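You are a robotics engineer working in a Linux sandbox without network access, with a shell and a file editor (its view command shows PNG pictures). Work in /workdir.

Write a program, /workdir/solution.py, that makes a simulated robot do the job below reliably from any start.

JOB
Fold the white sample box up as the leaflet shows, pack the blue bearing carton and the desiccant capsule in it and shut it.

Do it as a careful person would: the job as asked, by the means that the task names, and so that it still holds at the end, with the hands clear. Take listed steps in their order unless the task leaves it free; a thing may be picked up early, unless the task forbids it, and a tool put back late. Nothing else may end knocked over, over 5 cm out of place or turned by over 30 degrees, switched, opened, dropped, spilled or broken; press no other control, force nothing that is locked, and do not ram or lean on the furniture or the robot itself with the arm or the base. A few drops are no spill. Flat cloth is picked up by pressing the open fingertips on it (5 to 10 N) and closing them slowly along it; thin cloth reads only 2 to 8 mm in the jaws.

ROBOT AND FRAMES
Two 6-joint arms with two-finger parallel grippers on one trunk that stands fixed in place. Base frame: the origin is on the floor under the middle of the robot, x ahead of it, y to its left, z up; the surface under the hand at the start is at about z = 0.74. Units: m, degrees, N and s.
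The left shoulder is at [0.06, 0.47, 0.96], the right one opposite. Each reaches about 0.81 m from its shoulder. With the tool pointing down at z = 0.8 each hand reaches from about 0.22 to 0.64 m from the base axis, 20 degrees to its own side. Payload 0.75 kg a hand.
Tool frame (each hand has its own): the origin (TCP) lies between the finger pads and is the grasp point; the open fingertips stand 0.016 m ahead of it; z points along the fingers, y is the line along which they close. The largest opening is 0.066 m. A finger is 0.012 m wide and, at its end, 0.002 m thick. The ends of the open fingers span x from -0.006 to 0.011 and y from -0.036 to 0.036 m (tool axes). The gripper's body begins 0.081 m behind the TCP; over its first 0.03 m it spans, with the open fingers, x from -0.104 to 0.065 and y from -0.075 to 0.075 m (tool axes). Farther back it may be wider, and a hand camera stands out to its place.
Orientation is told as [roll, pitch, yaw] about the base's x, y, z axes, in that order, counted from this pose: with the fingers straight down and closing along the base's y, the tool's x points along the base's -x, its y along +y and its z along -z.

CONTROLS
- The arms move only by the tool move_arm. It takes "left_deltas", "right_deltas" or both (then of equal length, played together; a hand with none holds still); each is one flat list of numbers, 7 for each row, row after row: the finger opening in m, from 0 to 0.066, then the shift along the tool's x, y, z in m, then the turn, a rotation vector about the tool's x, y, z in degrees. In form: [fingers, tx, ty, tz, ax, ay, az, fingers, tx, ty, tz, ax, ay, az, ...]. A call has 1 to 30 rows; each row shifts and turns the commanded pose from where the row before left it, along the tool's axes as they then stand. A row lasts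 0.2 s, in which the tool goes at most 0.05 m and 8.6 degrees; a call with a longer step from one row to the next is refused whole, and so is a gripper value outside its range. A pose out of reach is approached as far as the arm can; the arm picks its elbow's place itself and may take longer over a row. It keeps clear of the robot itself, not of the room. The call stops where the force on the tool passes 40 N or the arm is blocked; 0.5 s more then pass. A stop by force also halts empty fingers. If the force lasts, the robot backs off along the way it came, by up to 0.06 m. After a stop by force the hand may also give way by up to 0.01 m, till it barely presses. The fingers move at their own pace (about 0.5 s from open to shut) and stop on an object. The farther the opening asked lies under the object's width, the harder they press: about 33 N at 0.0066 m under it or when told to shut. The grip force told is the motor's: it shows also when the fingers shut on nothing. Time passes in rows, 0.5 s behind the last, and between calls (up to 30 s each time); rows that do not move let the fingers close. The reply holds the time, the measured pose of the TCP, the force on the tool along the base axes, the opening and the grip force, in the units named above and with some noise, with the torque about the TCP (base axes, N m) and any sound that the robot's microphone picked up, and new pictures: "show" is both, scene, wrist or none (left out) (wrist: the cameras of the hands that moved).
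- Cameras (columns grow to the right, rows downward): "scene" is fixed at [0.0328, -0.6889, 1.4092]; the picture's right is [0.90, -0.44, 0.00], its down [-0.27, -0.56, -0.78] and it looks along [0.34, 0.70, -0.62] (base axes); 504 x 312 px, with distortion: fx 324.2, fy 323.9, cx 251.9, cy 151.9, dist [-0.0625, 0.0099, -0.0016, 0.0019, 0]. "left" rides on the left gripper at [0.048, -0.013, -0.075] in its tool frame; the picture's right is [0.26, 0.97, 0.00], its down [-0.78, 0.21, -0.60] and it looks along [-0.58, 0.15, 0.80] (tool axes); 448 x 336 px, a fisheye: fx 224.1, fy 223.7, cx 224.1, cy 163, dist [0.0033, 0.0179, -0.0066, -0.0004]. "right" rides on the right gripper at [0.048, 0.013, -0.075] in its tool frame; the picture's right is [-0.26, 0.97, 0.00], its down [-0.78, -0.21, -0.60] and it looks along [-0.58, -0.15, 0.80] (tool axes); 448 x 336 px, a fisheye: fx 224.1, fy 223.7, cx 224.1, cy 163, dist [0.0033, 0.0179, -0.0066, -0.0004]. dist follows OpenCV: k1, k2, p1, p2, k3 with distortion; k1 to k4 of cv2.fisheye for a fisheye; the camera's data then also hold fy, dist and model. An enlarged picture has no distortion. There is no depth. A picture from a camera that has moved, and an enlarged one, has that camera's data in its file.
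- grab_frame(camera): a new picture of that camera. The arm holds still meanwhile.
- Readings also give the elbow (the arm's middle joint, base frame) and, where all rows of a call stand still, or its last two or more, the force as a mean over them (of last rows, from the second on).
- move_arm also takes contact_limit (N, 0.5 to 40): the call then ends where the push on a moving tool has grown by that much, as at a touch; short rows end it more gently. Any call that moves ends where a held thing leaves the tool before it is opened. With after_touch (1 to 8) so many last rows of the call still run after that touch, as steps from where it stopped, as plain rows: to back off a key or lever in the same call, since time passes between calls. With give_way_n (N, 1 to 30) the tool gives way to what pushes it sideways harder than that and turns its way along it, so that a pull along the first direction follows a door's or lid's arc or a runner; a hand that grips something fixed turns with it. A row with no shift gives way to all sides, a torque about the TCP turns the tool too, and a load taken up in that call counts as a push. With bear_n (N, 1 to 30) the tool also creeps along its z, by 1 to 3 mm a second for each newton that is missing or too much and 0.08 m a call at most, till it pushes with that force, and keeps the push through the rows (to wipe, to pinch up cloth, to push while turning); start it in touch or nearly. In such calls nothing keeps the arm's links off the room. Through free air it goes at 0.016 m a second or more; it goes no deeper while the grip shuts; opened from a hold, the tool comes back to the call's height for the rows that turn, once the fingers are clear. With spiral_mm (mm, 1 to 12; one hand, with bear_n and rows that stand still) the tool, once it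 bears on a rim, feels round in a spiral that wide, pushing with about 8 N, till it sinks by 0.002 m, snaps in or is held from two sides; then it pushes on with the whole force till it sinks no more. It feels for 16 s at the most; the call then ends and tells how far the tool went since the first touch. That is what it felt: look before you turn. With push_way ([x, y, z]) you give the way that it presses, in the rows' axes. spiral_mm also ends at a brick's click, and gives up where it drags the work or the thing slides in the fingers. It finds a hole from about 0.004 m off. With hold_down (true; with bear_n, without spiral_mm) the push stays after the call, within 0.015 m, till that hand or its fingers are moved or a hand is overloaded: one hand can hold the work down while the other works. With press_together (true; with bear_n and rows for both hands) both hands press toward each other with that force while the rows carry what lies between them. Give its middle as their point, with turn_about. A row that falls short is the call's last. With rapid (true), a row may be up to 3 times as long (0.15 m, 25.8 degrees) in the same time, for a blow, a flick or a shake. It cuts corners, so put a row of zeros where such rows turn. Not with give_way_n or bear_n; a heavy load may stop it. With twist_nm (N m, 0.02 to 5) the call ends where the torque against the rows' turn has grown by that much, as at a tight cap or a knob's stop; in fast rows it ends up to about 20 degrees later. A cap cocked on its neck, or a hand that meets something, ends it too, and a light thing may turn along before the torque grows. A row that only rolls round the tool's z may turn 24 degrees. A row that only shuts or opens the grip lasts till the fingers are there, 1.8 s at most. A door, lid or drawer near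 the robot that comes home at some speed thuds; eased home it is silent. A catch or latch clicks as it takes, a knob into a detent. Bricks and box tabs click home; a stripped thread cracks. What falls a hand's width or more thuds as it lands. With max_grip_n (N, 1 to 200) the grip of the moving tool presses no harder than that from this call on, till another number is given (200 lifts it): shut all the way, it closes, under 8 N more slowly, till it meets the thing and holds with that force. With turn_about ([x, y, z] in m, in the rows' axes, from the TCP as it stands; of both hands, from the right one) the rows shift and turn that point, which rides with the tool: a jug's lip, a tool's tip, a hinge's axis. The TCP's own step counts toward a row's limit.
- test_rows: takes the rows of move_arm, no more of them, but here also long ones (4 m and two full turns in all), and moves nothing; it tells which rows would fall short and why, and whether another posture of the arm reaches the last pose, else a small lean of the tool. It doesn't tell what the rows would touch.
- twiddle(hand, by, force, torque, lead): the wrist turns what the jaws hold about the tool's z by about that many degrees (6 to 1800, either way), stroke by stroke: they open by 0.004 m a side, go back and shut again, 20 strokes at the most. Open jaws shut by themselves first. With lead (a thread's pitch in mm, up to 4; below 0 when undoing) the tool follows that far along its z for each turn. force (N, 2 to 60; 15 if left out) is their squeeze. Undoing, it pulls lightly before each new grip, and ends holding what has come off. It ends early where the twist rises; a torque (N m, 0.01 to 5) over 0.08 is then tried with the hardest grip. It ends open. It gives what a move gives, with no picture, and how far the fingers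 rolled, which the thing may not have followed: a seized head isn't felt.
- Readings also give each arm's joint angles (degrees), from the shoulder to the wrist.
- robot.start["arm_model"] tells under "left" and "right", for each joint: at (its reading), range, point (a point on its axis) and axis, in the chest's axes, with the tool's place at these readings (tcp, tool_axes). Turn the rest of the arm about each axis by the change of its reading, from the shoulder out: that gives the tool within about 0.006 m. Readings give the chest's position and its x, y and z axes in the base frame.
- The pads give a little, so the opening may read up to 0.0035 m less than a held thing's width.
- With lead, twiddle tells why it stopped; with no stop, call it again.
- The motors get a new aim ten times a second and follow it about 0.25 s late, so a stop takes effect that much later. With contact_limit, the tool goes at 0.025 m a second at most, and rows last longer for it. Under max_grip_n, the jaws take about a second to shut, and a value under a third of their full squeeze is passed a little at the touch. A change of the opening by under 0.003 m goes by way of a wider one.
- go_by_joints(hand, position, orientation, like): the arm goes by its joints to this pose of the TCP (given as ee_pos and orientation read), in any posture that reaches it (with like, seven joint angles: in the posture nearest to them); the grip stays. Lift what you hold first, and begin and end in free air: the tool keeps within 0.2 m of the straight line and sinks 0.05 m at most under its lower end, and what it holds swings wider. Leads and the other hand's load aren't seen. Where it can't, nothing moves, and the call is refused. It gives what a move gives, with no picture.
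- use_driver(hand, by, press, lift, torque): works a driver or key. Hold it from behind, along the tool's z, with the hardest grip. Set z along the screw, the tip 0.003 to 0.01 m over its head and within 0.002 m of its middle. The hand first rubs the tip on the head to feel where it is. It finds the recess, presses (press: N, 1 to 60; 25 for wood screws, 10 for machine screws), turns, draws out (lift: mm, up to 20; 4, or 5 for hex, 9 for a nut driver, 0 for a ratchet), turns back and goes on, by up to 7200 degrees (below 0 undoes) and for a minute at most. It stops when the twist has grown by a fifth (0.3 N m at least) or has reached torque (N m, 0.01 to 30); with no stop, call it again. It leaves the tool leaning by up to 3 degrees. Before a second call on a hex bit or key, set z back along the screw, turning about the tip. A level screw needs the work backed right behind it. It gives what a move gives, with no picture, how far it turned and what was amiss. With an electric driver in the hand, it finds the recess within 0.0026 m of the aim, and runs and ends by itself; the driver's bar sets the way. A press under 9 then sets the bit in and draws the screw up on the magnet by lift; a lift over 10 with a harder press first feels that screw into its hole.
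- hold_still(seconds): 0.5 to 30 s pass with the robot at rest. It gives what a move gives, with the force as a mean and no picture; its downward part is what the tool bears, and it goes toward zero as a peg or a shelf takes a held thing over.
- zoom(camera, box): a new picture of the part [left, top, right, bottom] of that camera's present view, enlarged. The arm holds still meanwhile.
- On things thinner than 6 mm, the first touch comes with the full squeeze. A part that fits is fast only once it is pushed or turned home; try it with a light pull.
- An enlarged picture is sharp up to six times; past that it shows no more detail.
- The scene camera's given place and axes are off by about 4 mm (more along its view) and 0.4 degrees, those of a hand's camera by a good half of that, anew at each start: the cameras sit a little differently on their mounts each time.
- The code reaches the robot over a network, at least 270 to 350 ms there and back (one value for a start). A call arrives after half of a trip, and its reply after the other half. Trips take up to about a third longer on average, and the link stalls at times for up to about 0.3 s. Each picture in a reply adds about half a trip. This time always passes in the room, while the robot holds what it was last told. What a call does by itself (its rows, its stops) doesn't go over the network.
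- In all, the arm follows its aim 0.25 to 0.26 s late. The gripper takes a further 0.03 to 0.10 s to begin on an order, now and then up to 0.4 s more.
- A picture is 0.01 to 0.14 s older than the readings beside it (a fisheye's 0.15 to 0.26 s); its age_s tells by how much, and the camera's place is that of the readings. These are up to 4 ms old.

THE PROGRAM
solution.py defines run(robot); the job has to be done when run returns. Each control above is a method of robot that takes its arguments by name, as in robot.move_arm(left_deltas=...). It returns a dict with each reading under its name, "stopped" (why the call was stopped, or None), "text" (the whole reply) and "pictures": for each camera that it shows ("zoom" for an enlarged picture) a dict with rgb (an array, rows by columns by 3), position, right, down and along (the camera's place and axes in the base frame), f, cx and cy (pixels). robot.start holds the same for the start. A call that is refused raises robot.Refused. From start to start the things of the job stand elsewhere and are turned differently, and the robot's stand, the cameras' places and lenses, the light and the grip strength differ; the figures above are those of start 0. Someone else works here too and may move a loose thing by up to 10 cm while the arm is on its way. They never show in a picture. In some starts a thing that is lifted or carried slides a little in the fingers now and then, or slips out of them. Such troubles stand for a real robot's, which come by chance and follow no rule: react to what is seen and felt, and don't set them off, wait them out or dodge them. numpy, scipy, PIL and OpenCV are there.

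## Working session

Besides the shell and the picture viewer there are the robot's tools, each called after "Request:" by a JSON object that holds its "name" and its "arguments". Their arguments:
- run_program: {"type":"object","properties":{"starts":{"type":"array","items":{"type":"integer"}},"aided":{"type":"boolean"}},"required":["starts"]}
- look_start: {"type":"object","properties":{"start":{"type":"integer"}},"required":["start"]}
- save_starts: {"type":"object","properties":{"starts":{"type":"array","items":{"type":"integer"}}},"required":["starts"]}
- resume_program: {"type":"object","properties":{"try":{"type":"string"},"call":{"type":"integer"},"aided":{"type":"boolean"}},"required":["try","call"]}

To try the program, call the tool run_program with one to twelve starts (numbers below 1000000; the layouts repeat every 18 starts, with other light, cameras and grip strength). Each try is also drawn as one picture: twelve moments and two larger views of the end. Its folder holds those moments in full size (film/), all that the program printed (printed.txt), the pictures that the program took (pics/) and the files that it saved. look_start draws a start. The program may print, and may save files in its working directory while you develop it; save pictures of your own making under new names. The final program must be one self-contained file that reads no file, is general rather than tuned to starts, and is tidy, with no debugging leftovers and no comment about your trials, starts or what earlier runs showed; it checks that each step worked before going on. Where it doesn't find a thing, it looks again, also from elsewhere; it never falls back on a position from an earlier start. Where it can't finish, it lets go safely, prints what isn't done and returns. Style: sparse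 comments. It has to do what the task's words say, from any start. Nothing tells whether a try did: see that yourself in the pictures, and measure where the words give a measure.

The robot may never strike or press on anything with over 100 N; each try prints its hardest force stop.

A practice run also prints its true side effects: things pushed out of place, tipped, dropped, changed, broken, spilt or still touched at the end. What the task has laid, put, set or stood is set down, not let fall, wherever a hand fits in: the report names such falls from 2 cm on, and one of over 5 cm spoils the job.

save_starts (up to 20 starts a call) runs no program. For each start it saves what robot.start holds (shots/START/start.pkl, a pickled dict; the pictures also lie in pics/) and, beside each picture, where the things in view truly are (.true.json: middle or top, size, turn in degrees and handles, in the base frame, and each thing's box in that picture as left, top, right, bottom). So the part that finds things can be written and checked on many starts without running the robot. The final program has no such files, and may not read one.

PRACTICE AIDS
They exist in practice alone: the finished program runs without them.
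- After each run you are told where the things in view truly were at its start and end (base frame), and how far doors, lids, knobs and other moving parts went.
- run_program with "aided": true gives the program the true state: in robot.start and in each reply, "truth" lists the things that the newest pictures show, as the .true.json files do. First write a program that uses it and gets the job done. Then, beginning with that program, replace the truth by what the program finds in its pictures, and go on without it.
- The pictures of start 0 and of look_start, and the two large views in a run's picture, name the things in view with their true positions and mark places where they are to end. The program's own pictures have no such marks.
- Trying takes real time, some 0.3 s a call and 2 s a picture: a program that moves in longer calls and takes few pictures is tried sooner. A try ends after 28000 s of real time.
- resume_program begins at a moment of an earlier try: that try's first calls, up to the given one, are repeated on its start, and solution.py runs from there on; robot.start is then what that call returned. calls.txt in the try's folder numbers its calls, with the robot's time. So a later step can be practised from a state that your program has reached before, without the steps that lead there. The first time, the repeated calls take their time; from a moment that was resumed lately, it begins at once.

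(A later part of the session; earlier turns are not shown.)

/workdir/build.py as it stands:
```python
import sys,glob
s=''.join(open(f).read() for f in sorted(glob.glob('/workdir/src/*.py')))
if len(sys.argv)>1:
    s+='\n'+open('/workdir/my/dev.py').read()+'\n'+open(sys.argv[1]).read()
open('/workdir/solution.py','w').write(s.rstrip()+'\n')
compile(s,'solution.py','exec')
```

```bash
cd /workdir; cat src/70_plan.py
```

```text
# ---------------------------------------------------------------- the job, step by step

WORK_Y = -0.073
PLACES = {"carton": -38, "capsule": 17}
GRIP_LEAN, GRIP_HEIGHT = 28, 8
SURVEY = [(-20, 50, 160, 0, 0, 20), (-50, 100, 130, 50, -10, 10), (-20, 30, 130, -30, 15, 25),
          (10, 20, 110, 60, -25, 25), (-20, 100, 140, 20, 22, -5)]
SEARCH = [(0.3, 0.17, -10), (0.3, 0.02, -20), (0.3, 0.3, 0), (0.22, 0.17, 0), (0.37, 0.1, -20), (0.3, -0.04, -10)]


class Unfinished(Exception):
    pass


class Job(Folder):
    def __init__(self, robot):
        super().__init__(robot)
        self.scene = View(robot.start["pictures"]["scene"])
        self.items, self.table_views = {}, []

    # ------------------------------------------------------------ seeing

    def scene_view(self):
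        corners = np.array([self.box.at(x, y, z) for x in (-150, 150) for y in (-340, 200) for z in (0, 110)])
        pixels = self.scene.project(corners)
        return self.rig.view("scene", np.clip(np.r_[pixels.min(0), pixels.max(0)], 0, np.tile(self.scene.size - 1, 2)))

    def viewpoint(self, hand, k=0):
        s = OWN_SIDE[hand]
        raised = hand == "right" and self.box.angles["back"] + self.box.angles["lid"] > 15
        x, y, z, lean = ((0, 0, 0, -20), (70, -30, 30, -24), (0, 40, 20, -15), (20, 0, 90, -15))[k]
        place = vec(265 + x, s * (115 + y + 85 * raised), 160 + z + 90 * raised) * MM + (0, WORK_Y, TABLE)
        return Pose(place, aim(0, lean, -2 - 20 * s), OPEN)

    def look(self, *hinges):
        """Finds the box anew, and the angles of these creases; in doubt from more places, at last with both hands."""
        views = []
        for k in range(4):
            if k == 2:
                views = []
                for hand in HANDS:
                    self.release(hand)
            free = [hand for hand, arm in self.rig.arms.items() if not arm.goal.force.any()]
            for hand in free:
                arm, pose = self.rig.arms[hand], self.viewpoint(hand, k)
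                if arm.reaches(pose) and np.linalg.norm(pose.p - arm.goal.p) > 0.02:
                    self.go(hand, pose, height=(pose.p[2] - TABLE) / MM)
            views += [self.scene_view() if k < 3 else self.rig.view("scene")] + [self.rig.view(hand) for hand in free]
            box, sure = track(self.box, views, hinges, *((110, 28) if k < 2 else (280, 60)))
            if sure or (box and k >= 2):
                self.box = box
                return
        raise Unfinished("find the box")

    def check_unmoved(self):
        box, _ = track(self.box, [self.scene_view()] + [self.rig.view(hand) for hand in HANDS], ())
        if box and np.hypot(box.x - self.box.x, box.y - self.box.y) > 0.02:
            self.box = box
            raise Trouble("the blank has been moved")

    def survey(self):
        """Learns from the flat blank where the cameras and the fingers truly are; anew if the blank is moved meanwhile."""
        calibration = self.rig.calibration
        before = calibration.x
        for _ in range(3):
            calibration.x, calibration.sightings, calibration.tips = before, [], []
            for hand in HANDS:
                self.stand_by(hand)
            self.find_blank()
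            began = self.sight(self.scene_view(), 2)
            counts = [self.fly_over(hand) for hand in ("right", "left")]
            if min(counts) >= 3 and (not began or self.sight(self.scene_view(), 2)):
                tones, self.rig.span = read_table([view for view, *_ in calibration.sightings], self.box)
                self.rig.tones.update(tones)
                return
        raise Unfinished("measure the blank")

    def find_blank(self):
        self.box = find_blank(self.rig.view("scene"))
        for hand, y in (("right", -0.15), ("left", 0.05), ("right", -0.3), ("left", 0.2)):
            if self.box is None:
                self.go(hand, Pose((0.28, y, TABLE + 0.24), aim(0, -15), OPEN), height=200)
                self.box = find_blank(self.rig.view(hand))
                self.stand_by(hand)
        if self.box is None:
            raise Unfinished("find the blank")

    def sight(self, view, doubt):
        info = locate_camera(view, self.box, doubt)
        return info is not None and self.rig.calibration.add(view, self.box, info)

    def fly_over(self, hand):
        """Sights the blank from several poses of a hand; gives the number of good sightings."""
        s, good = OWN_SIDE[hand], 0
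        middle = vec((self.box.x + 0.35) / 2, self.box.y / 2, TABLE)
        poses = [Pose(middle + vec(x, s * y, z) * MM, aim(-s * yaw, lean_x, -s * lean_y), OPEN)
                 for x, y, z, yaw, lean_x, lean_y in SURVEY]
        for pose in filter(self.rig.arms[hand].reaches, poses + [self.viewpoint(hand)]):
            self.move(hand, pose, free=True, rest=1)
            good += self.sight(self.rig.view(hand), 2 if good else 8)
        self.stand_by(hand)
        return good

    # ------------------------------------------------------------ trying till it holds

    def let_go(self, hand):
        """Takes the push off a hand and draws it back along its fingers."""
        arm = self.rig.arms[hand]
        here = arm.pose
        here.gap = min(OPEN, here.gap + 0.015) if here.gap > 0.001 else 0
        if here.p[2] < TABLE + 0.25:
            back = here.shifted(-here.R[:, 2] * 0.045 + EZ * 0.005)
            self.move(hand, [here, back, back.shifted(EZ * 0.03)], step=12)

    def release(self, hand):
        here = self.rig.arms[hand].goal
        if here.force.any():
            here = here.but(force=np.zeros(3))
            self.move(hand, [here, here.shifted(EZ * 0.02)], step=8)

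    def back_off(self):
        for _ in range(3):
            try:
                for hand in HANDS:
                    self.let_go(hand)
                return
            except Trouble:
                pass

    def achieve(self, what, done, act, check, tries=4, enough=None):
        """Acts and checks, again and again till the step is done."""
        for _ in range(tries):
            if done():
                return
            try:
                act()
            except Trouble as trouble:
                print(f"trying to {what}: {trouble}")
                self.back_off()
            check()
        if not (enough or done)():
            raise Unfinished(what)

    def bend(self, what, hinges, least, act, enough=None, tries=4, also=()):
        def reached(angle):
            return lambda: sum(self.box.angles[h] for h in hinges) >= angle

        self.achieve(what, reached(least), act, lambda: self.look(*hinges, *also), tries, reached(enough or least))

    def flat_place(self):
        """The x at which the flat blank lies near the robot, but with its near side on the table."""
        return np.clip(self.rig.span[0] + 0.12, 0.343, 0.372)

    def bring(self, x, within=6):
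        """Gets the box to where the hands have room for the next step."""
        def near(times):
            return lambda: (abs(self.box.x - x) < within * times * MM and abs(self.box.y - WORK_Y) < 16 * times * MM
                            and abs(self.box.yaw / DEG) < 4.5 * times)

        def slide():
            for hand in HANDS:
                self.release(hand)
            if self.box.rolled:
                self.pull(x, WORK_Y, 0)
            else:
                self.drag(x, WORK_Y, 0, self.check_unmoved if not near(4)() else lambda: None)

        self.achieve("slide the box into place", near(1), slide, self.look, 5, near(2))

    # ------------------------------------------------------------ the carton and the capsule

    def grip(self, x, y, z, yaw, gap):
        return Pose((x, y, TABLE + z * MM), rz(yaw * DEG) @ aim(90, 0, -GRIP_LEAN), gap * MM)

    def grip_yaw(self, name):
        """The turn of the jaws that suits the thing, the arm's reach and the other thing."""
        x, y, yaw = self.items[name]
        turns = np.arange(-90, 41, 10.0) if name == "capsule" else wrap(yaw / DEG, 90) + vec(-90, 0, 90)

        def cost(turn):
            pose = self.grip(x, y, GRIP_HEIGHT, turn, 66)
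            q = self.rig.left.joints(pose)
            margin = np.minimum(q - JOINT_RANGE[:, 0], JOINT_RANGE[:, 1] - q).min() / DEG
            room = min([np.linalg.norm(pose.p[:2] + s * 0.04 * pose.R[:2, 1] - other[:2]) / MM
                        for n, other in self.items.items() if n != name for s in (1, -1)] + [55])
            corners = (np.vstack(hand_parts("left", OPEN)) - TIP) @ pose.R.T + pose.p
            headroom = np.maximum(corners[:, 0] - PLATE_EDGE, corners[:, 2] - PLATE_TOP).min() / MM
            return abs(turn + 5) + 20 * max(0, 8 - margin) + 5 * (55 - room) + 10 * max(0, 20 - headroom)

        return min(turns, key=cost)

    def pick(self, name):
        """Homes in on the thing from above, looking again till it stays put; gives the turn of the jaws."""
        width = ITEM_WIDTH[name]
        for _ in range(5):
            aimed, turn = self.items[name], self.grip_yaw(name)
            self.go("left", self.grip(*aimed[:2], 62, turn, 66), height=100)
            seen = locate_item(name, self.rig.view("left"), aimed)
            if seen is None:
                raise Trouble(f"the {name} is not where it was")
            self.items[name] = seen
            if np.linalg.norm((seen - aimed)[:2]) < 0.006 and abs(self.grip_yaw(name) - turn) < 12:
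                break
        else:
            raise Trouble(f"the {name} does not stay put")
        turn, gap = self.grip_yaw(name), min(66, width + 20)
        self.move("left", [self.grip(*seen[:2], z, turn, gap) for z in (40, GRIP_HEIGHT)], step=8, rest=1)
        self.move("left", self.grip(*seen[:2], GRIP_HEIGHT, turn, 0), rest=2)
        self.check_hold(name)
        return turn

    def check_hold(self, name):
        if abs(self.rig.left.gap / MM - ITEM_WIDTH[name] + 1) > 5:
            raise Trouble(f"the {name} is not square in the fingers")

    def carry(self, name, route, floor, yaw):
        """Takes a thing along a route of (x, y, height in mm) and sets it down at the end of it, or else where it stood."""
        turn = self.pick(name)
        (x, y, _), start = route[-1], self.items[name][:2]
        route = [(min(start[0], route[0][0]), max(start[1], route[0][1]), 27)] + route + [(x, y, floor + 12)]
        path = [self.grip(*start, GRIP_HEIGHT + 27, turn, 0)] + [self.grip(*p, GRIP_HEIGHT + h, yaw, 0) for *p, h in route]
        try:
            self.move("left", path, step=15, turn=5, carrying=True)
        except Trouble:
            self.check_hold(name)
            here = self.rig.left.pose.p
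            self.move("left", path[int(np.argmin([np.linalg.norm(pose.p - here) for pose in path]))::-1], step=15, turn=5)
            self.set_down(name, *start, 0, turn)
            raise
        self.check_hold(name)
        self.set_down(name, x, y, floor, yaw)

    def set_down(self, name, x, y, floor, yaw):
        z, gap = GRIP_HEIGHT + floor, ITEM_WIDTH[name] + 11
        self.move("left", self.grip(x, y, z - 1, yaw, 0), step=4, rest=2, carrying=True)
        self.move("left", [self.grip(x, y, z, yaw, gap)] * 3 + [self.grip(x, y, 70, yaw, gap)], step=10)
        self.items[name] = vec(x, y, yaw * DEG)

    def find_items(self):
        """Looks the table over for both things, from more places if need be."""
        missing, self.table_views = set(PLACES), []
        for x, y, lean in SEARCH:
            self.go("left", Pose((x, y, TABLE + 0.21), aim(0, -12, lean), OPEN), height=180)
            self.table_views.insert(0, self.rig.view("left"))
            if len(self.table_views) == len(SEARCH):
                self.table_views.append(self.rig.view("scene"))
            for name in PLACES:
                seen = spot_item(name, self.table_views, self.items.get(name))
                if seen is not None:
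                    self.items[name] = seen
                    missing.discard(name)
            if not missing:
                return
        # A thing that was felt to its place in the box and shows nowhere else is hidden by the walls or by glare.
        for name in missing:
            if not (name in self.items and self.box.rolled and self.packed(name)):
                raise Unfinished(f"find the {name}")

    def in_the_way(self, p):
        return p[1] < 0.165 or (abs(p[0] - 0.345) < 0.072 and p[1] < 0.3)

    def park(self, name):
        others = [p[:2] for n, p in self.items.items() if n != name]
        spots = [vec(x, y) for y in np.arange(0.19, 0.36, 0.02) for x in np.arange(0.25, 0.54, 0.01)]
        spots = [p for p in spots if not any(self.in_the_way(p + d) for d in ((0.012, -0.012), (-0.012, -0.012)))
                 and all(np.linalg.norm(p - other) > 0.085 for other in others)]
        spots.sort(key=lambda p: np.linalg.norm((p - (0.43, 0.19)) * (1, 2)))
        views = self.table_views + [self.rig.view("scene")]
        spot = next((p for p in spots if bare_table(p, views, self.items[name])), None)
        if spot is None:
            raise Unfinished(f"find room for the {name}")
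        self.carry(name, [(*spot, 27)], 0, 0)

    def clear_table(self):
        self.stand_by("right")
        self.find_items()
        for name in sorted(PLACES, key=lambda n: -self.items[n][1]):
            self.achieve(f"move the {name} aside", lambda: not self.in_the_way(self.items[name]),
                         lambda: self.park(name), self.find_items)

    def packed(self, name):
        x, y, _ = self.box.local(vec(*self.items[name][:2], TABLE))
        reach = ITEM_WIDTH[name] / 2
        return abs(x) + reach < 62 and -78 < y - reach and y + reach < 52

    def pack(self):
        def put(name):
            route = [(*self.box.at(0, y, 0)[:2], h) for y, h in ((150, 27), (128, 62), (min(PLACES[name] + 40, 20), 62), (PLACES[name], 45))]
            inside = np.all(np.abs(self.box.local(vec(*self.items[name][:2], TABLE))) < 76)
            self.carry(name, route[-1:] if inside else route, 2.8, self.box.yaw / DEG)

        def check():
            self.look()
            self.find_items()

        self.find_items()
        for name in PLACES:
            self.achieve(f"pack the {name}", lambda: self.packed(name), lambda: put(name), check)

    # ------------------------------------------------------------ the leaflet's steps

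    def sides_up(self):
        for side in ("near", "far"):
            self.bend(f"crease the {side} side", [side], 6.5,
                      lambda: (self.bring(self.flat_place(), 8), self.crease_side(side)), tries=6)
        for side, x in (("far", 0.338), ("near", 0.372)):
            self.bend(f"raise the {side} side", [side], 82, lambda: (self.bring(x), self.raise_side(side)), 76,
                      also=[side + " front ear", side + " back ear"])

    def hold_floor(self, hand):
        spot, R = ((0, -45, 3), aim(0, 0, 30)) if hand == "right" else ((0, 20, 3), aim(90, 0, -20))
        if not self.rig.arms[hand].goal.force.any():
            self.hold(hand, self.at(spot, R, force=(0, 0, -HOLD)))

    def ears_in(self, end):
        hand, holder = HANDS if end == "front" else HANDS[::-1]
        self.release(hand)
        for side in SIDES:
            self.bend(f"fold the {side} {end} ear", [f"{side} {end} ear"], 78,
                      lambda: (self.hold_floor(holder), self.fold_ear(hand, side, end)), 70, also=[side] * (end == "front"))

    def front_up(self):
        for side in ("near", "far"):
            self.bend(f"straighten the {side} side", [side], 83,
                      lambda: (self.hold_floor("right"), self.straighten_side("left", side, 35)), 76, 2)
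        self.bend("lift the front edge", ["front", "top", "inner"], 14,
                  lambda: (self.hold_floor("right"), self.prise("front")), tries=6)
        self.bend("raise the front wall", ["front"], 33,
                  lambda: (self.hold_floor("right"), self.raise_front()), also=["top", "inner"])

    def front_rolled(self):
        def bent():
            return self.box.angles["top"] + self.box.angles["inner"]

        def roll():
            self.hold_floor("right")
            if not self.box.rolled:
                self.roll_front()
            else:
                self.go("left", self.at((0, 68, 66), aim(0), 34), height=70)
            self.pinch_front()
            self.seat_tabs()

        def check():
            self.look("front", "top", "inner")
            if self.box.rolled:
                self.box.angles.update(LOCKED)
            else:
                self.rig.clicks = 0

        least = max(42, bent() + 12)
        self.achieve("crease the top of the front wall", lambda: bent() > least,
                     lambda: (self.hold_floor("right"), self.crease_top()), check, 3, lambda: bent() > 35)
        self.achieve("roll the front wall till its tabs click", lambda: self.box.rolled and self.rig.clicks >= 2, roll, check)

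    def back_up(self):
        self.release("right")
        self.bend("lift the lid's edge", ["back", "lid"], 7, lambda: (self.hold_floor("left"), self.prise("back")), tries=6)
        self.bend("raise the back wall", ["back", "lid"], 30, lambda: (self.hold_floor("left"), self.raise_back()))

    def lid_folded(self):
        lid = ["back", "lid"]
        for side in SIDES:
            wing = [side + " wing"]
            self.bend(f"fold the {side} wing", wing, 50,
                      lambda: (self.bring(0.353), self.hold_floor("left"), self.fold_wing(side)), also=lid)
            self.bend(f"fold the {side} wing in", wing, 87,
                      lambda: (self.bring(0.353), self.hold_floor("left"), self.flatten_wing(side)), 84, also=lid)
        self.bend("fold the flap", ["flap"], 42, lambda: (self.hold_floor("left"), self.fold_flap()), also=lid)

    def shut(self):
        def within(gap):
            angles = self.box.angles
            return angles["back"] > 80 and angles["back"] + angles["lid"] > 180 - gap and angles["flap"] > 70

        def close():
            if not within(13):
                self.lower_lid()
                self.tuck_flap()
            self.press_lid()

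        self.achieve("shut the lid", lambda: within(3), close, lambda: self.look("back", "lid", "flap"), enough=lambda: within(5))

    # ------------------------------------------------------------ the whole

    def steps(self):
        return [
            ("measure the blank", self.survey),
            ("make room on the table", self.clear_table),
            ("slide the blank between the hands", lambda: (self.look(), self.bring(self.flat_place(), 15), self.survey())),
            ("raise the sides", self.sides_up),
            ("fold the front ears in", lambda: (self.bring(0.345), self.ears_in("front"))),
            ("raise the front wall", self.front_up),
            ("roll the front wall", self.front_rolled),
            ("fold the back ears in", lambda: (self.bring(0.353), self.ears_in("back"))),
            ("raise the back wall", self.back_up),
            ("fold the lid's wings and flap", self.lid_folded),
            ("pack the carton and the capsule", lambda: (self.release("left"), self.pack())),
            ("shut the box", self.shut),
        ]

    def persist(self, what, step):
        """Takes a step up again from a new look if a move between its tries goes wrong."""
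        for again in range(3):
            try:
                if again and self.box:
                    self.look()
                return step()
            except (Trouble, self.rig.robot.Refused) as trouble:
                print(f"trying to {what}: {trouble}")
                self.rig.anchor()
                self.back_off()
        raise Unfinished(what)

    def withdraw(self):
        for hand in HANDS:
            try:
                self.release(hand)
                self.stand_by(hand)
            except (Trouble, self.rig.robot.Refused):
                self.back_off()


def run(robot):
    job = Job(robot)
    steps = job.steps()
    try:
        while steps:
            job.persist(*steps[0])
            steps.pop(0)
        print("The box is folded, packed and shut.")
    except Unfinished as failure:
        print(f"Could not {failure}. Not done: {'; '.join(what for what, _ in steps)}.")
    job.withdraw()
```

```bash
cd /workdir; cat src/10_kin.py src/40_robot.py
```

```text
"""Fold the sample box as its leaflet shows, pack the carton and the capsule, and shut it."""
import copy
import re
from collections import namedtuple

import cv2
import numpy as np
from scipy.ndimage import map_coordinates
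from scipy.spatial import ConvexHull
from scipy.spatial.transform import Rotation as Rot

MM = 0.001
DEG = np.pi / 180
TABLE = 0.74
PLATE_EDGE, PLATE_TOP = 0.18, 0.833
WORK_SPAN = (0.205, 0.485)
OPEN = 0.066
HANDS = ("left", "right")
TIP = np.array([3.8, 0, 16.0]) * MM
EX, EY, EZ = np.eye(3)


class Trouble(Exception):
    pass


# ---------------------------------------------------------------- geometry

def vec(*v):
    return np.array(v, float)


def unit(v):
    return np.asarray(v, float) / (np.linalg.norm(v) + 1e-12)


def rx(a):
    c, s = np.cos(a), np.sin(a)
    return np.array([[1, 0, 0], [0, c, -s], [0, s, c]])


def ry(a):
    c, s = np.cos(a), np.sin(a)
    return np.array([[c, 0, s], [0, 1, 0], [-s, 0, c]])


def rz(a):
    c, s = np.cos(a), np.sin(a)
    return np.array([[c, -s, 0], [s, c, 0], [0, 0, 1]])


def rotation(v):
    return cv2.Rodrigues(np.asarray(v, float))[0]


def rotvec(R):
    return Rot.from_matrix(R).as_rotvec()


def wrap(a, period=2 * np.pi):
    return (a + period / 2) % period - period / 2


DOWN = np.diag([-1.0, 1.0, -1.0])


def aim(yaw, lean_x=0.0, lean_y=0.0):
    """Tool axes: turned by yaw, the fingers then swung toward +x and +y (all in degrees)."""
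    return rotation(vec(lean_y, -lean_x, 0) * DEG) @ rz(yaw * DEG) @ DOWN


# ---------------------------------------------------------------- arm kinematics

UPPER, FORE, WRIST = np.hypot(0.06, 0.3), 0.3, 0.2
UPPER_BEND = np.arctan2(0.06, 0.3)
LINK_TO_TOOL = np.array([[0, 0, 1.0], [0, 1, 0], [-1, 0, 0]])
SHOULDER = {"left": vec(0.06, 0.47, 0.96), "right": vec(0.06, -0.47, 0.96)}
JOINT_RANGE = np.array([[-170, 170], [-100, 66], [17, 174], [-170, 170], [6, 122], [-170, 170]]) * DEG


def forward(hand, q):
    """TCP, tool axes, and the axis and a point of each joint."""
    A = rz(q[0])
    shoulder = SHOULDER[hand]
    elbow = shoulder + (A @ ry(q[1] + UPPER_BEND))[:, 2] * UPPER
    B = A @ ry(q[1] + q[2] - np.pi / 2)
    wrist = elbow + B[:, 0] * FORE
    C = B @ rx(q[3])
    D = C @ ry(q[4])
    axes = np.array([A[:, 2], A[:, 1], A[:, 1], B[:, 0], C[:, 1], D[:, 0]])
    points = np.array([shoulder, shoulder, elbow, wrist, wrist, wrist])
    return wrist + D[:, 0] * WRIST, D @ rx(q[5]) @ LINK_TO_TOOL, axes, points


def inverse(hand, p, R):
    """Joint angles with the elbow up; the arm is stretched toward a pose that is too far."""
    d = p - R[:, 2] * WRIST - SHOULDER[hand]
    heading, out = np.arctan2(d[1], d[0]), np.hypot(d[0], d[1])
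    span = np.clip(np.hypot(out, d[2]), 0.05, UPPER + FORE - 1e-6)
    lift = np.arctan2(out, d[2]) - np.arccos((UPPER ** 2 + span ** 2 - FORE ** 2) / (2 * UPPER * span)) - UPPER_BEND
    bend = np.pi - np.arccos((UPPER ** 2 + FORE ** 2 - span ** 2) / (2 * UPPER * FORE)) + UPPER_BEND
    M = (rz(heading) @ ry(lift + bend - np.pi / 2)).T @ R @ LINK_TO_TOOL.T
    return vec(heading, lift, bend, np.arctan2(M[1, 0], -M[2, 0]), np.arccos(np.clip(M[0, 0], -1, 1)),
               np.arctan2(M[0, 1], M[0, 2]))


def in_range(q):
    return bool(np.all(q >= JOINT_RANGE[:, 0]) and np.all(q <= JOINT_RANGE[:, 1]))


# ---------------------------------------------------------------- moving the arms

PLAY = vec(0.08, 0.7, 0.45, 0.15, 0.25, 0.22) * DEG
SAG = vec(0, 1.1, 0.4, 0.25, 0.2, -0.05) * DEG
STIFFNESS = vec(45, 230, 200, 12, 37, 10)


class Pose:
    """Where the point between the fingertips is to be, the tool's axes, the opening and the push (N)."""

    def __init__(self, p, R, gap, force=(0, 0, 0)):
        self.p, self.R, self.gap, self.force = np.array(p, float), R, gap, np.array(force, float)

    def but(self, **changes):
        return Pose(**(vars(self) | changes))

    def shifted(self, d):
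        return self.but(p=self.p + d)

    def toward(self, other, t):
        return Pose(self.p + (other.p - self.p) * t, rotation(rotvec(other.R @ self.R.T) * t) @ self.R,
                    other.gap, self.force + (other.force - self.force) * t)


class Arm:
    """Turns true poses into rows, allowing for the readings' offsets and the joints' play and softness."""

    def __init__(self, hand, calibration, reply):
        self.hand, self.calibration = hand, calibration
        self.read(reply)
        self.sag = SAG.copy()

    def read(self, reply):
        h = self.hand
        R = Rot.from_euler("xyz", reply[h + "_orientation"], degrees=True).as_matrix() @ DOWN
        self.q, self.readings = inverse(h, np.array(reply[h + "_ee_pos"]), R), reply[h + "_joint angles"]
        self.gap, self.force = reply[h + "_finger_gap"], np.array(reply[h + "_ft_force"])

    def resync(self, commanded):
        self.commanded = commanded
        self.lag = np.zeros(6)
        self.wanted = self.q
        self.goal = self.pose

    @property
    def pose(self):
        p, R = forward(self.hand, self.q + self.calibration.offsets(self.hand))[:2]
        return Pose(p + R @ TIP, R, self.gap)

    def joints(self, pose):
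        return inverse(self.hand, pose.p - pose.R @ TIP, pose.R) - self.calibration.offsets(self.hand)

    def reaches(self, pose):
        return in_range(self.joints(pose))

    def row(self, pose):
        q = self.joints(pose)
        self.lag = np.clip(self.lag + 3 * (q - self.wanted), -PLAY, PLAY)
        _, _, axes, points = forward(self.hand, q)
        give = np.cross(axes, pose.p - points) @ pose.force / STIFFNESS
        p, R = forward(self.hand, q + self.lag - self.sag + give)[:2]
        p0, R0 = self.commanded
        shift, turn = R0.T @ (p - p0), rotvec(R0.T @ R)
        scale = min(1.0, 0.048 / (np.linalg.norm(shift) + 1e-9), 8.4 * DEG / (np.linalg.norm(turn) + 1e-9))
        shift, turn = shift * scale, turn * scale
        self.commanded, self.wanted, self.goal = (p0 + R0 @ shift, R0 @ rotation(turn)), q, pose
        return [float(v) for v in (np.clip(pose.gap, 0, OPEN), *shift, *turn / DEG)]

    def learn(self):
        """After a move through free air: takes up a share of what the joints fell short by."""
        self.sag += 0.4 * np.clip(self.q - self.wanted, -0.6 * DEG, 0.6 * DEG)


class Rig:
    def __init__(self, robot):
        self.robot = robot
        self.calibration = Calibration()
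        self.arms = {h: Arm(h, self.calibration, robot.start) for h in HANDS}
        self.left, self.right = self.arms["left"], self.arms["right"]
        self.clicks, self.span, self.tones = 0, WORK_SPAN, {}
        self.anchor()

    def anchor(self):
        """Commands the poses that the arms stand in; at the start and after a stop it is not known what they aim at."""
        for h, arm in self.arms.items():
            p, R = forward(h, arm.q - arm.sag)[:2]
            try:
                self.take(self.robot.go_by_joints(hand=h, position=p.tolist(), like=list(arm.readings),
                                                  orientation=Rot.from_matrix(R @ DOWN).as_euler("xyz", degrees=True).tolist()))
            except self.robot.Refused:
                p, R = forward(h, arm.q)[:2]
            arm.resync((p, R))

    def take(self, reply):
        self.clicks += str(reply.get("heard")).count("click")
        for arm in self.arms.values():
            arm.read(reply)
        return reply

    def move(self, step=30.0, turn=7.0, rest=0, free=False, carrying=False, **paths):
        """Takes each named hand through its poses, by at most step mm and turn degrees a row."""
        paths = {h: path if isinstance(path, list) else [path] for h, path in paths.items()}
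        plan, last = [], {h: self.arms[h].goal for h in paths}
        for k in range(max(map(len, paths.values()))):
            legs = {h: (last[h], path[min(k, len(path) - 1)]) for h, path in paths.items()}
            n = int(np.ceil(max(max(np.linalg.norm(b.p - a.p) / MM / step, np.linalg.norm(b.force - a.force) / 4,
                                    np.linalg.norm(rotvec(b.R @ a.R.T)) / DEG / turn, 0.5)
                                for a, b in legs.values()) - 1e-6))
            plan += [{h: a.toward(b, (i + 1) / n) for h, (a, b) in legs.items()} for i in range(n)]
            last = plan[-1]
        plan += [last] * rest
        for poses in plan:
            for h, pose in poses.items():
                if not self.arms[h].reaches(pose):
                    raise Trouble(f"the {h} hand cannot reach {pose.p.round(3)}")
        while plan:
            plan = plan[self.play(plan[:30], carrying):]
        if free:
            for h in paths:
                self.arms[h].learn()

    def play(self, plan, carrying):
        """One call to the robot; gives the number of rows that were done."""
        goals = {h: arm.goal for h, arm in self.arms.items()}
        call = {h + "_deltas": sum((self.arms[h].row(poses[h]) for poses in plan), []) for h in plan[0]}
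        reply = self.take(self.robot.move_arm(**call))
        stopped = reply["stopped"]
        if stopped:
            self.anchor()
            if carrying or "left the tool" not in stopped:
                raise Trouble(stopped)
            # Card that eases off the fingers counts as a lost hold, and the stop takes the push off both hands.
            row = re.search(r"row (\d+)", stopped)
            done = int(np.clip(int(row[1]), 1, len(plan))) if row else len(plan)
            self.move(step=5, **(goals | plan[done - 1]))
            return done
        for h in plan[0]:
            if f"{h} hand out of reach" in reply["text"]:
                self.anchor()
                raise Trouble(f"the {h} hand fell short")
        return len(plan)

    def view(self, camera, window=None):
        """A new picture, or an enlarged part of it, with its camera where the calibration puts it."""
        if window is None:
            view = View(self.robot.grab_frame(camera=camera)["pictures"][camera])
        else:
            view = View(self.robot.zoom(camera=camera, box=[int(v) for v in window])["pictures"]["zoom"])
        if camera in HANDS:
            view.hand, view.q = camera, self.arms[camera].q
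        view.arms = [part for h, arm in self.arms.items()
                     for part in arm_parts(h, arm.q + self.calibration.offsets(h), arm.gap)]
        view.clear = unhidden(self.calibration.place(view))
        view.span, view.tone = self.span, self.tones.get(view.hand)
        return view
```

```bash
cd /workdir; cat my/dev.py my/e4.py my/brief.py; grep -n "fell short" runs/100_start556/log.txt | head; ls runs/100_start556
```

```text
# dev helpers (appended by build.py in practice only)
import pickle, os, glob, time, sys
np.set_printoptions(suppress=True, precision=3, linewidth=200)
TRUTH={'front':'front wall','top':'wall top','inner':'inner wall','back':'back wall','lid':'lid','flap':'lid flap','far':'left side','near':'right side','far front ear':'left front ear','near front ear':'right front ear','far back ear':'left back ear','near back ear':'right back ear','far wing':'left lid wing','near wing':'right lid wing'}
SHORT={'front':'F','top':'T','inner':'I','back':'B','lid':'L','flap':'Fl','far':'far','near':'near','far front ear':'fFE','near front ear':'nFE','far back ear':'fBE','near back ear':'nBE','far wing':'fW','near wing':'nW'}
class Spy:
    def __init__(s, robot, n0=0):
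        s.r=robot; s.start=robot.start; s.Refused=robot.Refused; s.n=n0; s.truth={}; s.fresh={}; s.seen={}; s.clock=0; s.pics=[]; s.note(robot.start)
    def note(s, r):
        s.clock=r.get('clock',s.clock)
        if r.get('truth'):
            s.fresh={t['name']:t for t in r['truth']}; s.truth.update(s.fresh); s.seen.update(s.fresh)
    def __getattr__(s, name):
        f=getattr(s.r,name)
        def g(**k):
            if name=='move_arm': s.seen={}
            r=f(**k); s.n+=1; s.note(r); s.last=r
            if not MOCK and name=='move_arm' and JOB and JOB.box:
                try:
                    rig=JOB.rig; out=''
                    for h in HANDS:
                        a=copy.copy(rig.arms[h]); a.read(r); b=JOB.box
                        out+=f" |{h[0]}{'*' if h+'_deltas' in k else ' '}{b.local(a.pose.p).round()} e{(b.R.T@(a.pose.p-a.goal.p)/MM).round()} g{a.gap/MM:.0f} F{(b.R.T@a.force).round()}".replace('. ',' ').replace('.]',']').replace('  ',' ')
                    pickle.dump((s.n,([f.name for f in __import__('traceback').extract_stack()],r.get('stopped')),{h:(a.commanded,a.sag.copy(),a.lag.copy(),h+'_deltas' in k) for h,a in rig.arms.items()},{n:v for n,v in r.items() if n not in('pictures','truth','text')}),open('wrench.pkl','ab'))
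                    fr=[f.name for f in __import__('traceback').extract_stack()[:-1] if f.filename.endswith('solution.py') and f.name not in('move','play','_mv','run','experiment','<lambda>','achieve','bend','whole','g','persist')]
                    open('log.txt','a').write(f"{'>'.join(fr[-2:])} {say_truth(s) if s.truth else s.n}{out} {r.get('stopped') or ''}\n")
                    open('text.txt','a').write(f"--- {s.n}\n{r.get('text','')[:1500]}\n")
                except Exception as e: open('log.txt','a').write(f'{s.n} {e!r}\n')
            for key in r:
                if 'sound' in key or 'heard' in key or 'short' in key or 'click' in key: print('   ##',key,r[key] if not isinstance(r[key],dict) else '')
            return r
        return g
def true_box(spy):
    T=spy.truth; b=T['white sample box']; yaw=wrap((b['yaw']-180)*DEG)
    est=[]
    for n,full in TRUTH.items():
        t=spy.fresh.get('white sample box '+full)
        if t and n in('front','back','top','inner','lid','flap','far','near'):
            a=PANELS[n][2]; est.append(wrap(np.arctan2(t['axis'][1],t['axis'][0])-np.arctan2(a[1],a[0])-yaw))
    if est: yaw+=np.clip(np.mean(est),-.5*DEG,.5*DEG)
    return Box(b['centre'][0],b['centre'][1],yaw,{n:T['white sample box '+f]['now'] for n,f in TRUTH.items() if 'white sample box '+f in T})
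def say_truth(spy):
    b=true_box(spy); t=spy.truth['white sample box']
    return f"[{spy.n}|{spy.clock:.0f}s] box {b.x:.3f} {b.y:.3f} z{t['centre'][2]:.3f} {b.yaw/DEG:.1f} tilt{t['tilt']} "+' '.join(f"{SHORT[n]}={a:.0f}"+('' if 'white sample box '+TRUTH[n] in spy.fresh else '?') for n,a in b.angles.items() if abs(a)>=1)
def save(job,name):
    spy=job.rig.robot; job.rig.robot=None
    pickle.dump((spy.n,spy.truth,dump(job)),open(f'ck_{name}.pkl','wb')); job.rig.robot=spy
    open('log.txt','a').write(f'CHECKPOINT {name} call {spy.n}\n')
def dump(o,memo=None):
    memo={} if memo is None else memo
    if isinstance(o,(list,tuple)): return type(o)(dump(v,memo) for v in o)
    if isinstance(o,dict): return {k:dump(v,memo) for k,v in o.items()}
    if type(o).__name__ in globals() and hasattr(o,'__dict__') and not callable(o):
        if id(o) not in memo:
            memo[id(o)]=d={'__class__':type(o).__name__}; d.update({k:dump(v,memo) for k,v in vars(o).items() if not(type(o).__name__=='View' and isinstance(v,np.ndarray) and v.size>5000)})
        return memo[id(o)]
    return o
def undump(o,memo):
    if isinstance(o,(list,tuple)): return type(o)(undump(v,memo) for v in o)
    if isinstance(o,dict):
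        if '__class__' not in o: return {k:undump(v,memo) for k,v in o.items()}
        if id(o) not in memo:
            c=globals()[o['__class__']]; memo[id(o)]=x=c.__new__(c); x.__dict__.update({k:undump(v,memo) for k,v in o.items() if k!='__class__'})
        return memo[id(o)]
    return o
def load(robot,run,name):
    here=os.getcwd().split('_')[-1] if 'start' in os.getcwd() else 'start'+os.environ.get('START','*')
    n,truth,d=pickle.load(open(glob.glob(f'/workdir/runs/{run}_{here}/ck_{name}.pkl')[0],'rb'))
    job=undump(d,{}); job.rig.robot=Spy(robot,n); job.rig.robot.truth=truth|job.rig.robot.truth
    return job
def snap(job,label,cams=(),zoom=True):
    spy=job.rig.robot; k=len(spy.pics)
    if zoom:
        v=job.scene; c=job.box.at(0,0,30); u=v.project(c); r=0.21*v.focal[0]/np.linalg.norm(c-v.p)
        b=np.clip([u[0]-r,u[1]-r*.62,u[0]+r,u[1]+r*.62],0,[503,311,503,311])
        p=spy.zoom(camera='scene',box=[int(x) for x in b])['pictures']['zoom']; spy.pics.append((label,p['rgb']))
    for c in cams: spy.pics.append((label,spy.grab_frame(camera=c)['pictures'][c]['rgb']))
def tips(job):
    out=''
    for h,a in job.rig.arms.items():
        out+=f" {h[0]}:{job.box.local(a.pose.p).round(1)} e{(job.box.R.T@(a.pose.p-a.goal.p)/MM).round(1)} g{a.gap/MM:.1f} F{(job.box.R.T@a.force).round()}"
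    return out
def sheet(spy,cols=4):
    if not spy.pics: return
    ims=spy.pics[-16:]; rows=(len(ims)+cols-1)//cols; M=np.zeros((rows*313,cols*450,3),np.uint8)
    for k,(l,im) in enumerate(ims):
        s=min(450/im.shape[1],313/im.shape[0]); im=cv2.resize(im[...,::-1],None,fx=s,fy=s,interpolation=cv2.INTER_AREA)[:313,:450]; r,c=divmod(k,cols)
        M[r*313:r*313+im.shape[0],c*450:c*450+im.shape[1]]=im; cv2.putText(M,l,(c*450+3,r*313+15),0,0.55,(0,0,255),2)
    cv2.imwrite('sheet.png',M); cv2.imwrite('/workdir/my/sheet.png',M)
def run(robot):
    import traceback
    global SPY
    SPY=None
    try: experiment(robot)
    except Exception: print(' < '.join(f'{f.name}:{f.lineno}' for f in traceback.extract_tb(sys.exc_info()[2])[::-1]),repr(sys.exc_info()[1])[:400])
    if SPY: sheet(SPY)
MOCK=False; JOB=None
def resume(robot,run,name):
    global SPY,JOB
    JOB=job=load(robot,run,name); SPY=job.rig.robot
    if not hasattr(job.rig,'span'): job.rig.span=WORK_SPAN
    if not hasattr(job.rig,'tones'): job.rig.tones={}
    if not hasattr(job.rig.left,'readings'):
        for a in job.rig.arms.values(): a.read(robot.start); a.sag=SAG.copy()
        job.rig.anchor()
    return job,job.rig,job.box
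def finger(p,R,gap,s,force=(0,0,0)):
    return Pose(p-R[:,1]*s*gap/2,R,gap,force)
def fing(job,h):
    a=job.rig.arms[h]; P=a.pose; b=job.box; z=b.R.T@P.R[:,2]
    return f"{h[0]}+{b.local(P.p+P.R[:,1]*a.gap/2).round(1)} -{b.local(P.p-P.R[:,1]*a.gap/2).round(1)} lean{(np.arcsin(z[:2])/DEG).round(1)} g{a.gap/MM:.1f} F{(b.R.T@a.force).round()}"
def close_up(job,label,h,s=0,r=45):
    spy=job.rig.robot; gap=job.rig.arms[h].gap; sy=1 if h=='right' else -1
    d=TIP+EY*s*gap/2-vec(.048,.013*sy,-.075); c=np.array([[-.26*sy,.97,0],[-.78,-.21*sy,-.6],[-.58,-.15*sy,.8]])@d
    u=c[:2]/np.hypot(*c[:2])*np.arctan2(np.hypot(*c[:2]),c[2])*224+(224,163)
    p=spy.zoom(camera=h,box=[int(x) for x in (u[0]-r,u[1]-r*.7,u[0]+r,u[1]+r*.7)])['pictures']['zoom']; spy.pics.append((label,p['rgb']))
    print(label,say_truth(spy) if spy.truth else '','\n   ',fing(job,h))
def ang(job,*names):
    spy=job.rig.robot
    return ' '.join(f"{SHORT[n]}={spy.truth['white sample box '+TRUTH[n]]['now']}"+('' if 'white sample box '+TRUTH[n] in spy.fresh else '?') for n in names)


USE_TRUTH={'box':False,'items':False}
FULL={'carton':'blue bearing carton','capsule':'desiccant capsule'}
def truth_box(job):
    t=true_box(job.rig.robot); R,d=getattr(job,'offset',(0,vec(0,0)))
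    return Box(*((rz(R)@vec(t.x,t.y,0))[:2]+d),t.yaw+R,t.angles)
def truth_item(job,name):
    t=job.rig.robot.truth.get(FULL[name])
    if t is None: return None
    R,d=getattr(job,'offset',(0,vec(0,0)))
    return vec(*((rz(R)@vec(*t['centre']))[:2]+d),t['yaw']*DEG+R)
def pack_view(v): return {k:x for k,x in vars(v).items() if k in 'rgb size focal centre model dist told_p told_R p R hand q arms span tone'.split()}
def record(kind,views,**k):
    if MOCK: return
    n=len(glob.glob('look_*.pkl'))
    pickle.dump(dict(kind=kind,call=SPY.n,views=[pack_view(v) for v in views],truth=vars(truth_box(JOB) if SPY.truth else JOB.box or Box()),fresh=list(SPY.seen),
        items={m:truth_item(JOB,m) for m in FULL},held={h:bool(a.goal.force.any()) for h,a in JOB.rig.arms.items()},**k),open(f'look_{n:03d}.pkl','wb'))
def log(t): open('log.txt','a').write(t+'\n')
OWN={n:globals().get(n) for n in ('track','find_blank','locate_item','spot_item','bare_table')}
def track(box,views,hinges,*a,**k):
    record('track',views,prior=vars(box),hinges=hinges)
    if MOCK:
        LASTBOX[:]=[box]; return box,not os.environ.get('UNSURE')
    if USE_TRUTH['box']: return truth_box(JOB),True
    t0=time.time(); r=OWN['track'](box,views,hinges,*a,**k); b=r[0]; ev,cnt=getattr(b,'support',(0,1))
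    tail=f" q{ev/max(cnt,1):.2f}"+('' if r[1] else ' UNSURE')
    if b is None: log('^track None'+tail)
    elif SPY.truth:
        t=truth_box(JOB)
        log(f'^err {(b.x-t.x)/MM:.0f} {(b.y-t.y)/MM:.0f} {(b.yaw-t.yaw)/DEG:.0f} '+' '.join(f'{SHORT[n]}:{b.angles[n]-t.angles[n]:.0f}'+('' if 'white sample box '+TRUTH[n] in SPY.seen else '?') for n in HINGES if abs(b.angles[n]-t.angles[n])>(25 if n in('top','inner') else 3.5))+tail)
    else: log(f'^seen {b.x:.3f} {b.y:.3f} {b.yaw/DEG:.1f} '+' '.join(f'{SHORT[n]}={b.angles[n]:.0f}' for n in HINGES if abs(b.angles[n])>3)+tail)
    return r
def find_blank(view):
    record('blank',[view])
    if MOCK and LASTBOX: return LASTBOX[0]
    return true_box(SPY) if USE_TRUTH['box'] or MOCK else OWN['find_blank'](view)
LASTBOX=[]
def locate_item(name,view,near,*a):
    record('locate',[view],name=name,near=near)
    if MOCK: return near
    r=truth_item(JOB,name) if USE_TRUTH['items'] else OWN['locate_item'](name,view,near,*a)
    log(f'^locate {name} {r} true {truth_item(JOB,name)}'); return r
def spot_item(name,views,*a):
    if name=='carton': record('spot',views)
    if MOCK: return MOCK_ITEMS.get(name,truth_item(JOB,name))
    r=truth_item(JOB,name) if USE_TRUTH['items'] else OWN['spot_item'](name,views,*a)
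    log(f'^spot {name} {r} true {truth_item(JOB,name)}'); return r
def bare_table(*a): return True if USE_TRUTH['items'] or MOCK else OWN['bare_table'](*a)
MOCK_ITEMS={}
def surveyed(job):
    if not SPY.truth or MOCK: return log(f'^span {job.rig.span[0]:.3f} {[round(float(t),2) for t in job.rig.tones.values()]}')
    t=true_box(SPY); b=job.box; R=b.yaw-t.yaw; job.offset=(R,vec(b.x,b.y)-(rz(R)@vec(t.x,t.y,0))[:2])
    log(f'^span {job.rig.span[0]:.3f} {[round(float(t),2) for t in job.rig.tones.values()]}')
    log(f'^offset {(b.x-t.x)/MM:.1f} {(b.y-t.y)/MM:.1f} {R/DEG:.1f} tips {len(job.rig.calibration.tips)}')
def after(cls,name,f):
    own=getattr(cls,name)
    def g(self,*a,**k):
        r=own(self,*a,**k); f(self,r,*a); return r
    setattr(cls,name,g)
after(Job,'survey',lambda job,r:surveyed(job))
after(Job,'sight',lambda job,r,*a:log(f'^sight {r}'))
after(Sight,'fits',lambda s,r,box:setattr(box,'support',s.support(box)))
OWN['achieve']=Job.achieve
def achieve(job,what,done,act,check,*a,**k): return OWN['achieve'](job,what,done,act,lambda:(check(),log('^after '+what)),*a,**k)
Job.achieve=achieve
STAGES=['survey','clear','place','sides','front ears','front','rolled','back ears','back','lid','packed','shut']
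def whole(robot,run=None,after=None,until=None):
    global SPY,JOB
    if run: job=resume(robot,run,after)[0]
    else: SPY=Spy(robot); JOB=job=Job(SPY)
    try:
        for n,(what,f) in list(zip(STAGES,job.steps()))[STAGES.index(after)+1 if run else 0:STAGES.index(until)+1 if until else None]:
            job.persist(what,f); save(job,n)
        print('DONE')
    finally:
        if not until: job.withdraw()
def experiment(robot):
    whole(robot)
# anomalies of the newest N runs
import sys,re,glob,os,collections
for d in sorted(glob.glob('/workdir/runs/*'),key=os.path.getmtime)[-int(sys.argv[1]):]:
    L=[l.strip() for l in open(d+'/log.txt')]; cnt=collections.Counter(); notes=[]; last=''; worst=0; q=1; ck=[]; rest={}
    for l in L:
        if l.startswith('^after'):
            cnt[l[7:]]+=1; rest[l[7:]]=last
        elif l.startswith('CHECK'): ck.append(l[11:].replace(' call','').replace(' ','_',l.count(' ')-3))
        elif l.startswith('^err'):
            v=l.split(); worst=max(worst,abs(int(v[1])),abs(int(v[2]))); q=min(q,float(re.search(r'q([\d.-]+)',l)[1]))
            big=[x for x in v[4:] if ':' in x and not x.endswith('?') and abs(int(x.split(':')[1]))>(5 if x[0] in 'Fn' and 'E' not in x or x.startswith('far') else 9)]
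            if big or 'UNSURE' in l: notes.append(re.search(r'\[(\d+)',last)[1]+':'+','.join(big)+'U'*('UNSURE' in l))
        elif l.startswith('^track') or l=='^sight False': notes.append((re.search(r'\[(\d+)',last) or '??')[1]+l)
        elif l.startswith('^offset'): notes.append(l[1:11]+'..'+l[-3:])
        elif not l.startswith('^'):
            last=l
            if 'stopped' in l: notes.append('STOP '+l.split()[0].split('>')[-1]+l.split()[1].split('|')[0]+(' FORCE' if 'force' in l else ' lost' if 'left the' in l else l[-80:]))
    print('==',os.path.basename(d),' '.join(ck)); print('   repeats:',{k:v for k,v in cnt.items() if v>1},f'| worst {worst} mm, q>={q}'); print('  ',' | '.join(notes))
    def g(step,*ks): return ' '.join((re.search(rf' ({k}=\S+)',rest.get(step,'')) or [0,'-'])[1] for k in ks)
    print('  ',g('raise the near side','far','near'),g('crease the top of the front wall','F','T','I'),g('fold the flap','B','L','Fl','fW','nW'),'END',' '.join(x for x in last.split('|l')[0].split() if re.match(r'(B|L|Fl|.W|T|I)=',x)))
calls.txt
ck_clear.pkl
ck_front ears.pkl
ck_front.pkl
ck_place.pkl
ck_rolled.pkl
ck_sides.pkl
ck_survey.pkl
film
film.png
log.txt
look_000.pkl
look_001.pkl
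look_002.pkl
look_003.pkl
look_004.pkl
look_005.pkl
look_006.pkl
look_007.pkl
look_008.pkl
look_009.pkl
look_010.pkl
look_011.pkl
look_012.pkl
look_013.pkl
look_014.pkl
look_015.pkl
look_016.pkl
look_017.pkl
look_018.pkl
look_019.pkl
look_020.pkl
look_021.pkl
look_022.pkl
look_023.pkl
look_024.pkl
look_025.pkl
look_026.pkl
look_027.pkl
look_028.pkl
look_029.pkl
look_030.pkl
look_031.pkl
look_032.pkl
look_033.pkl
look_034.pkl
look_035.pkl
look_036.pkl
pics
printed.txt
solution.py
text.txt
wrench.pkl
```

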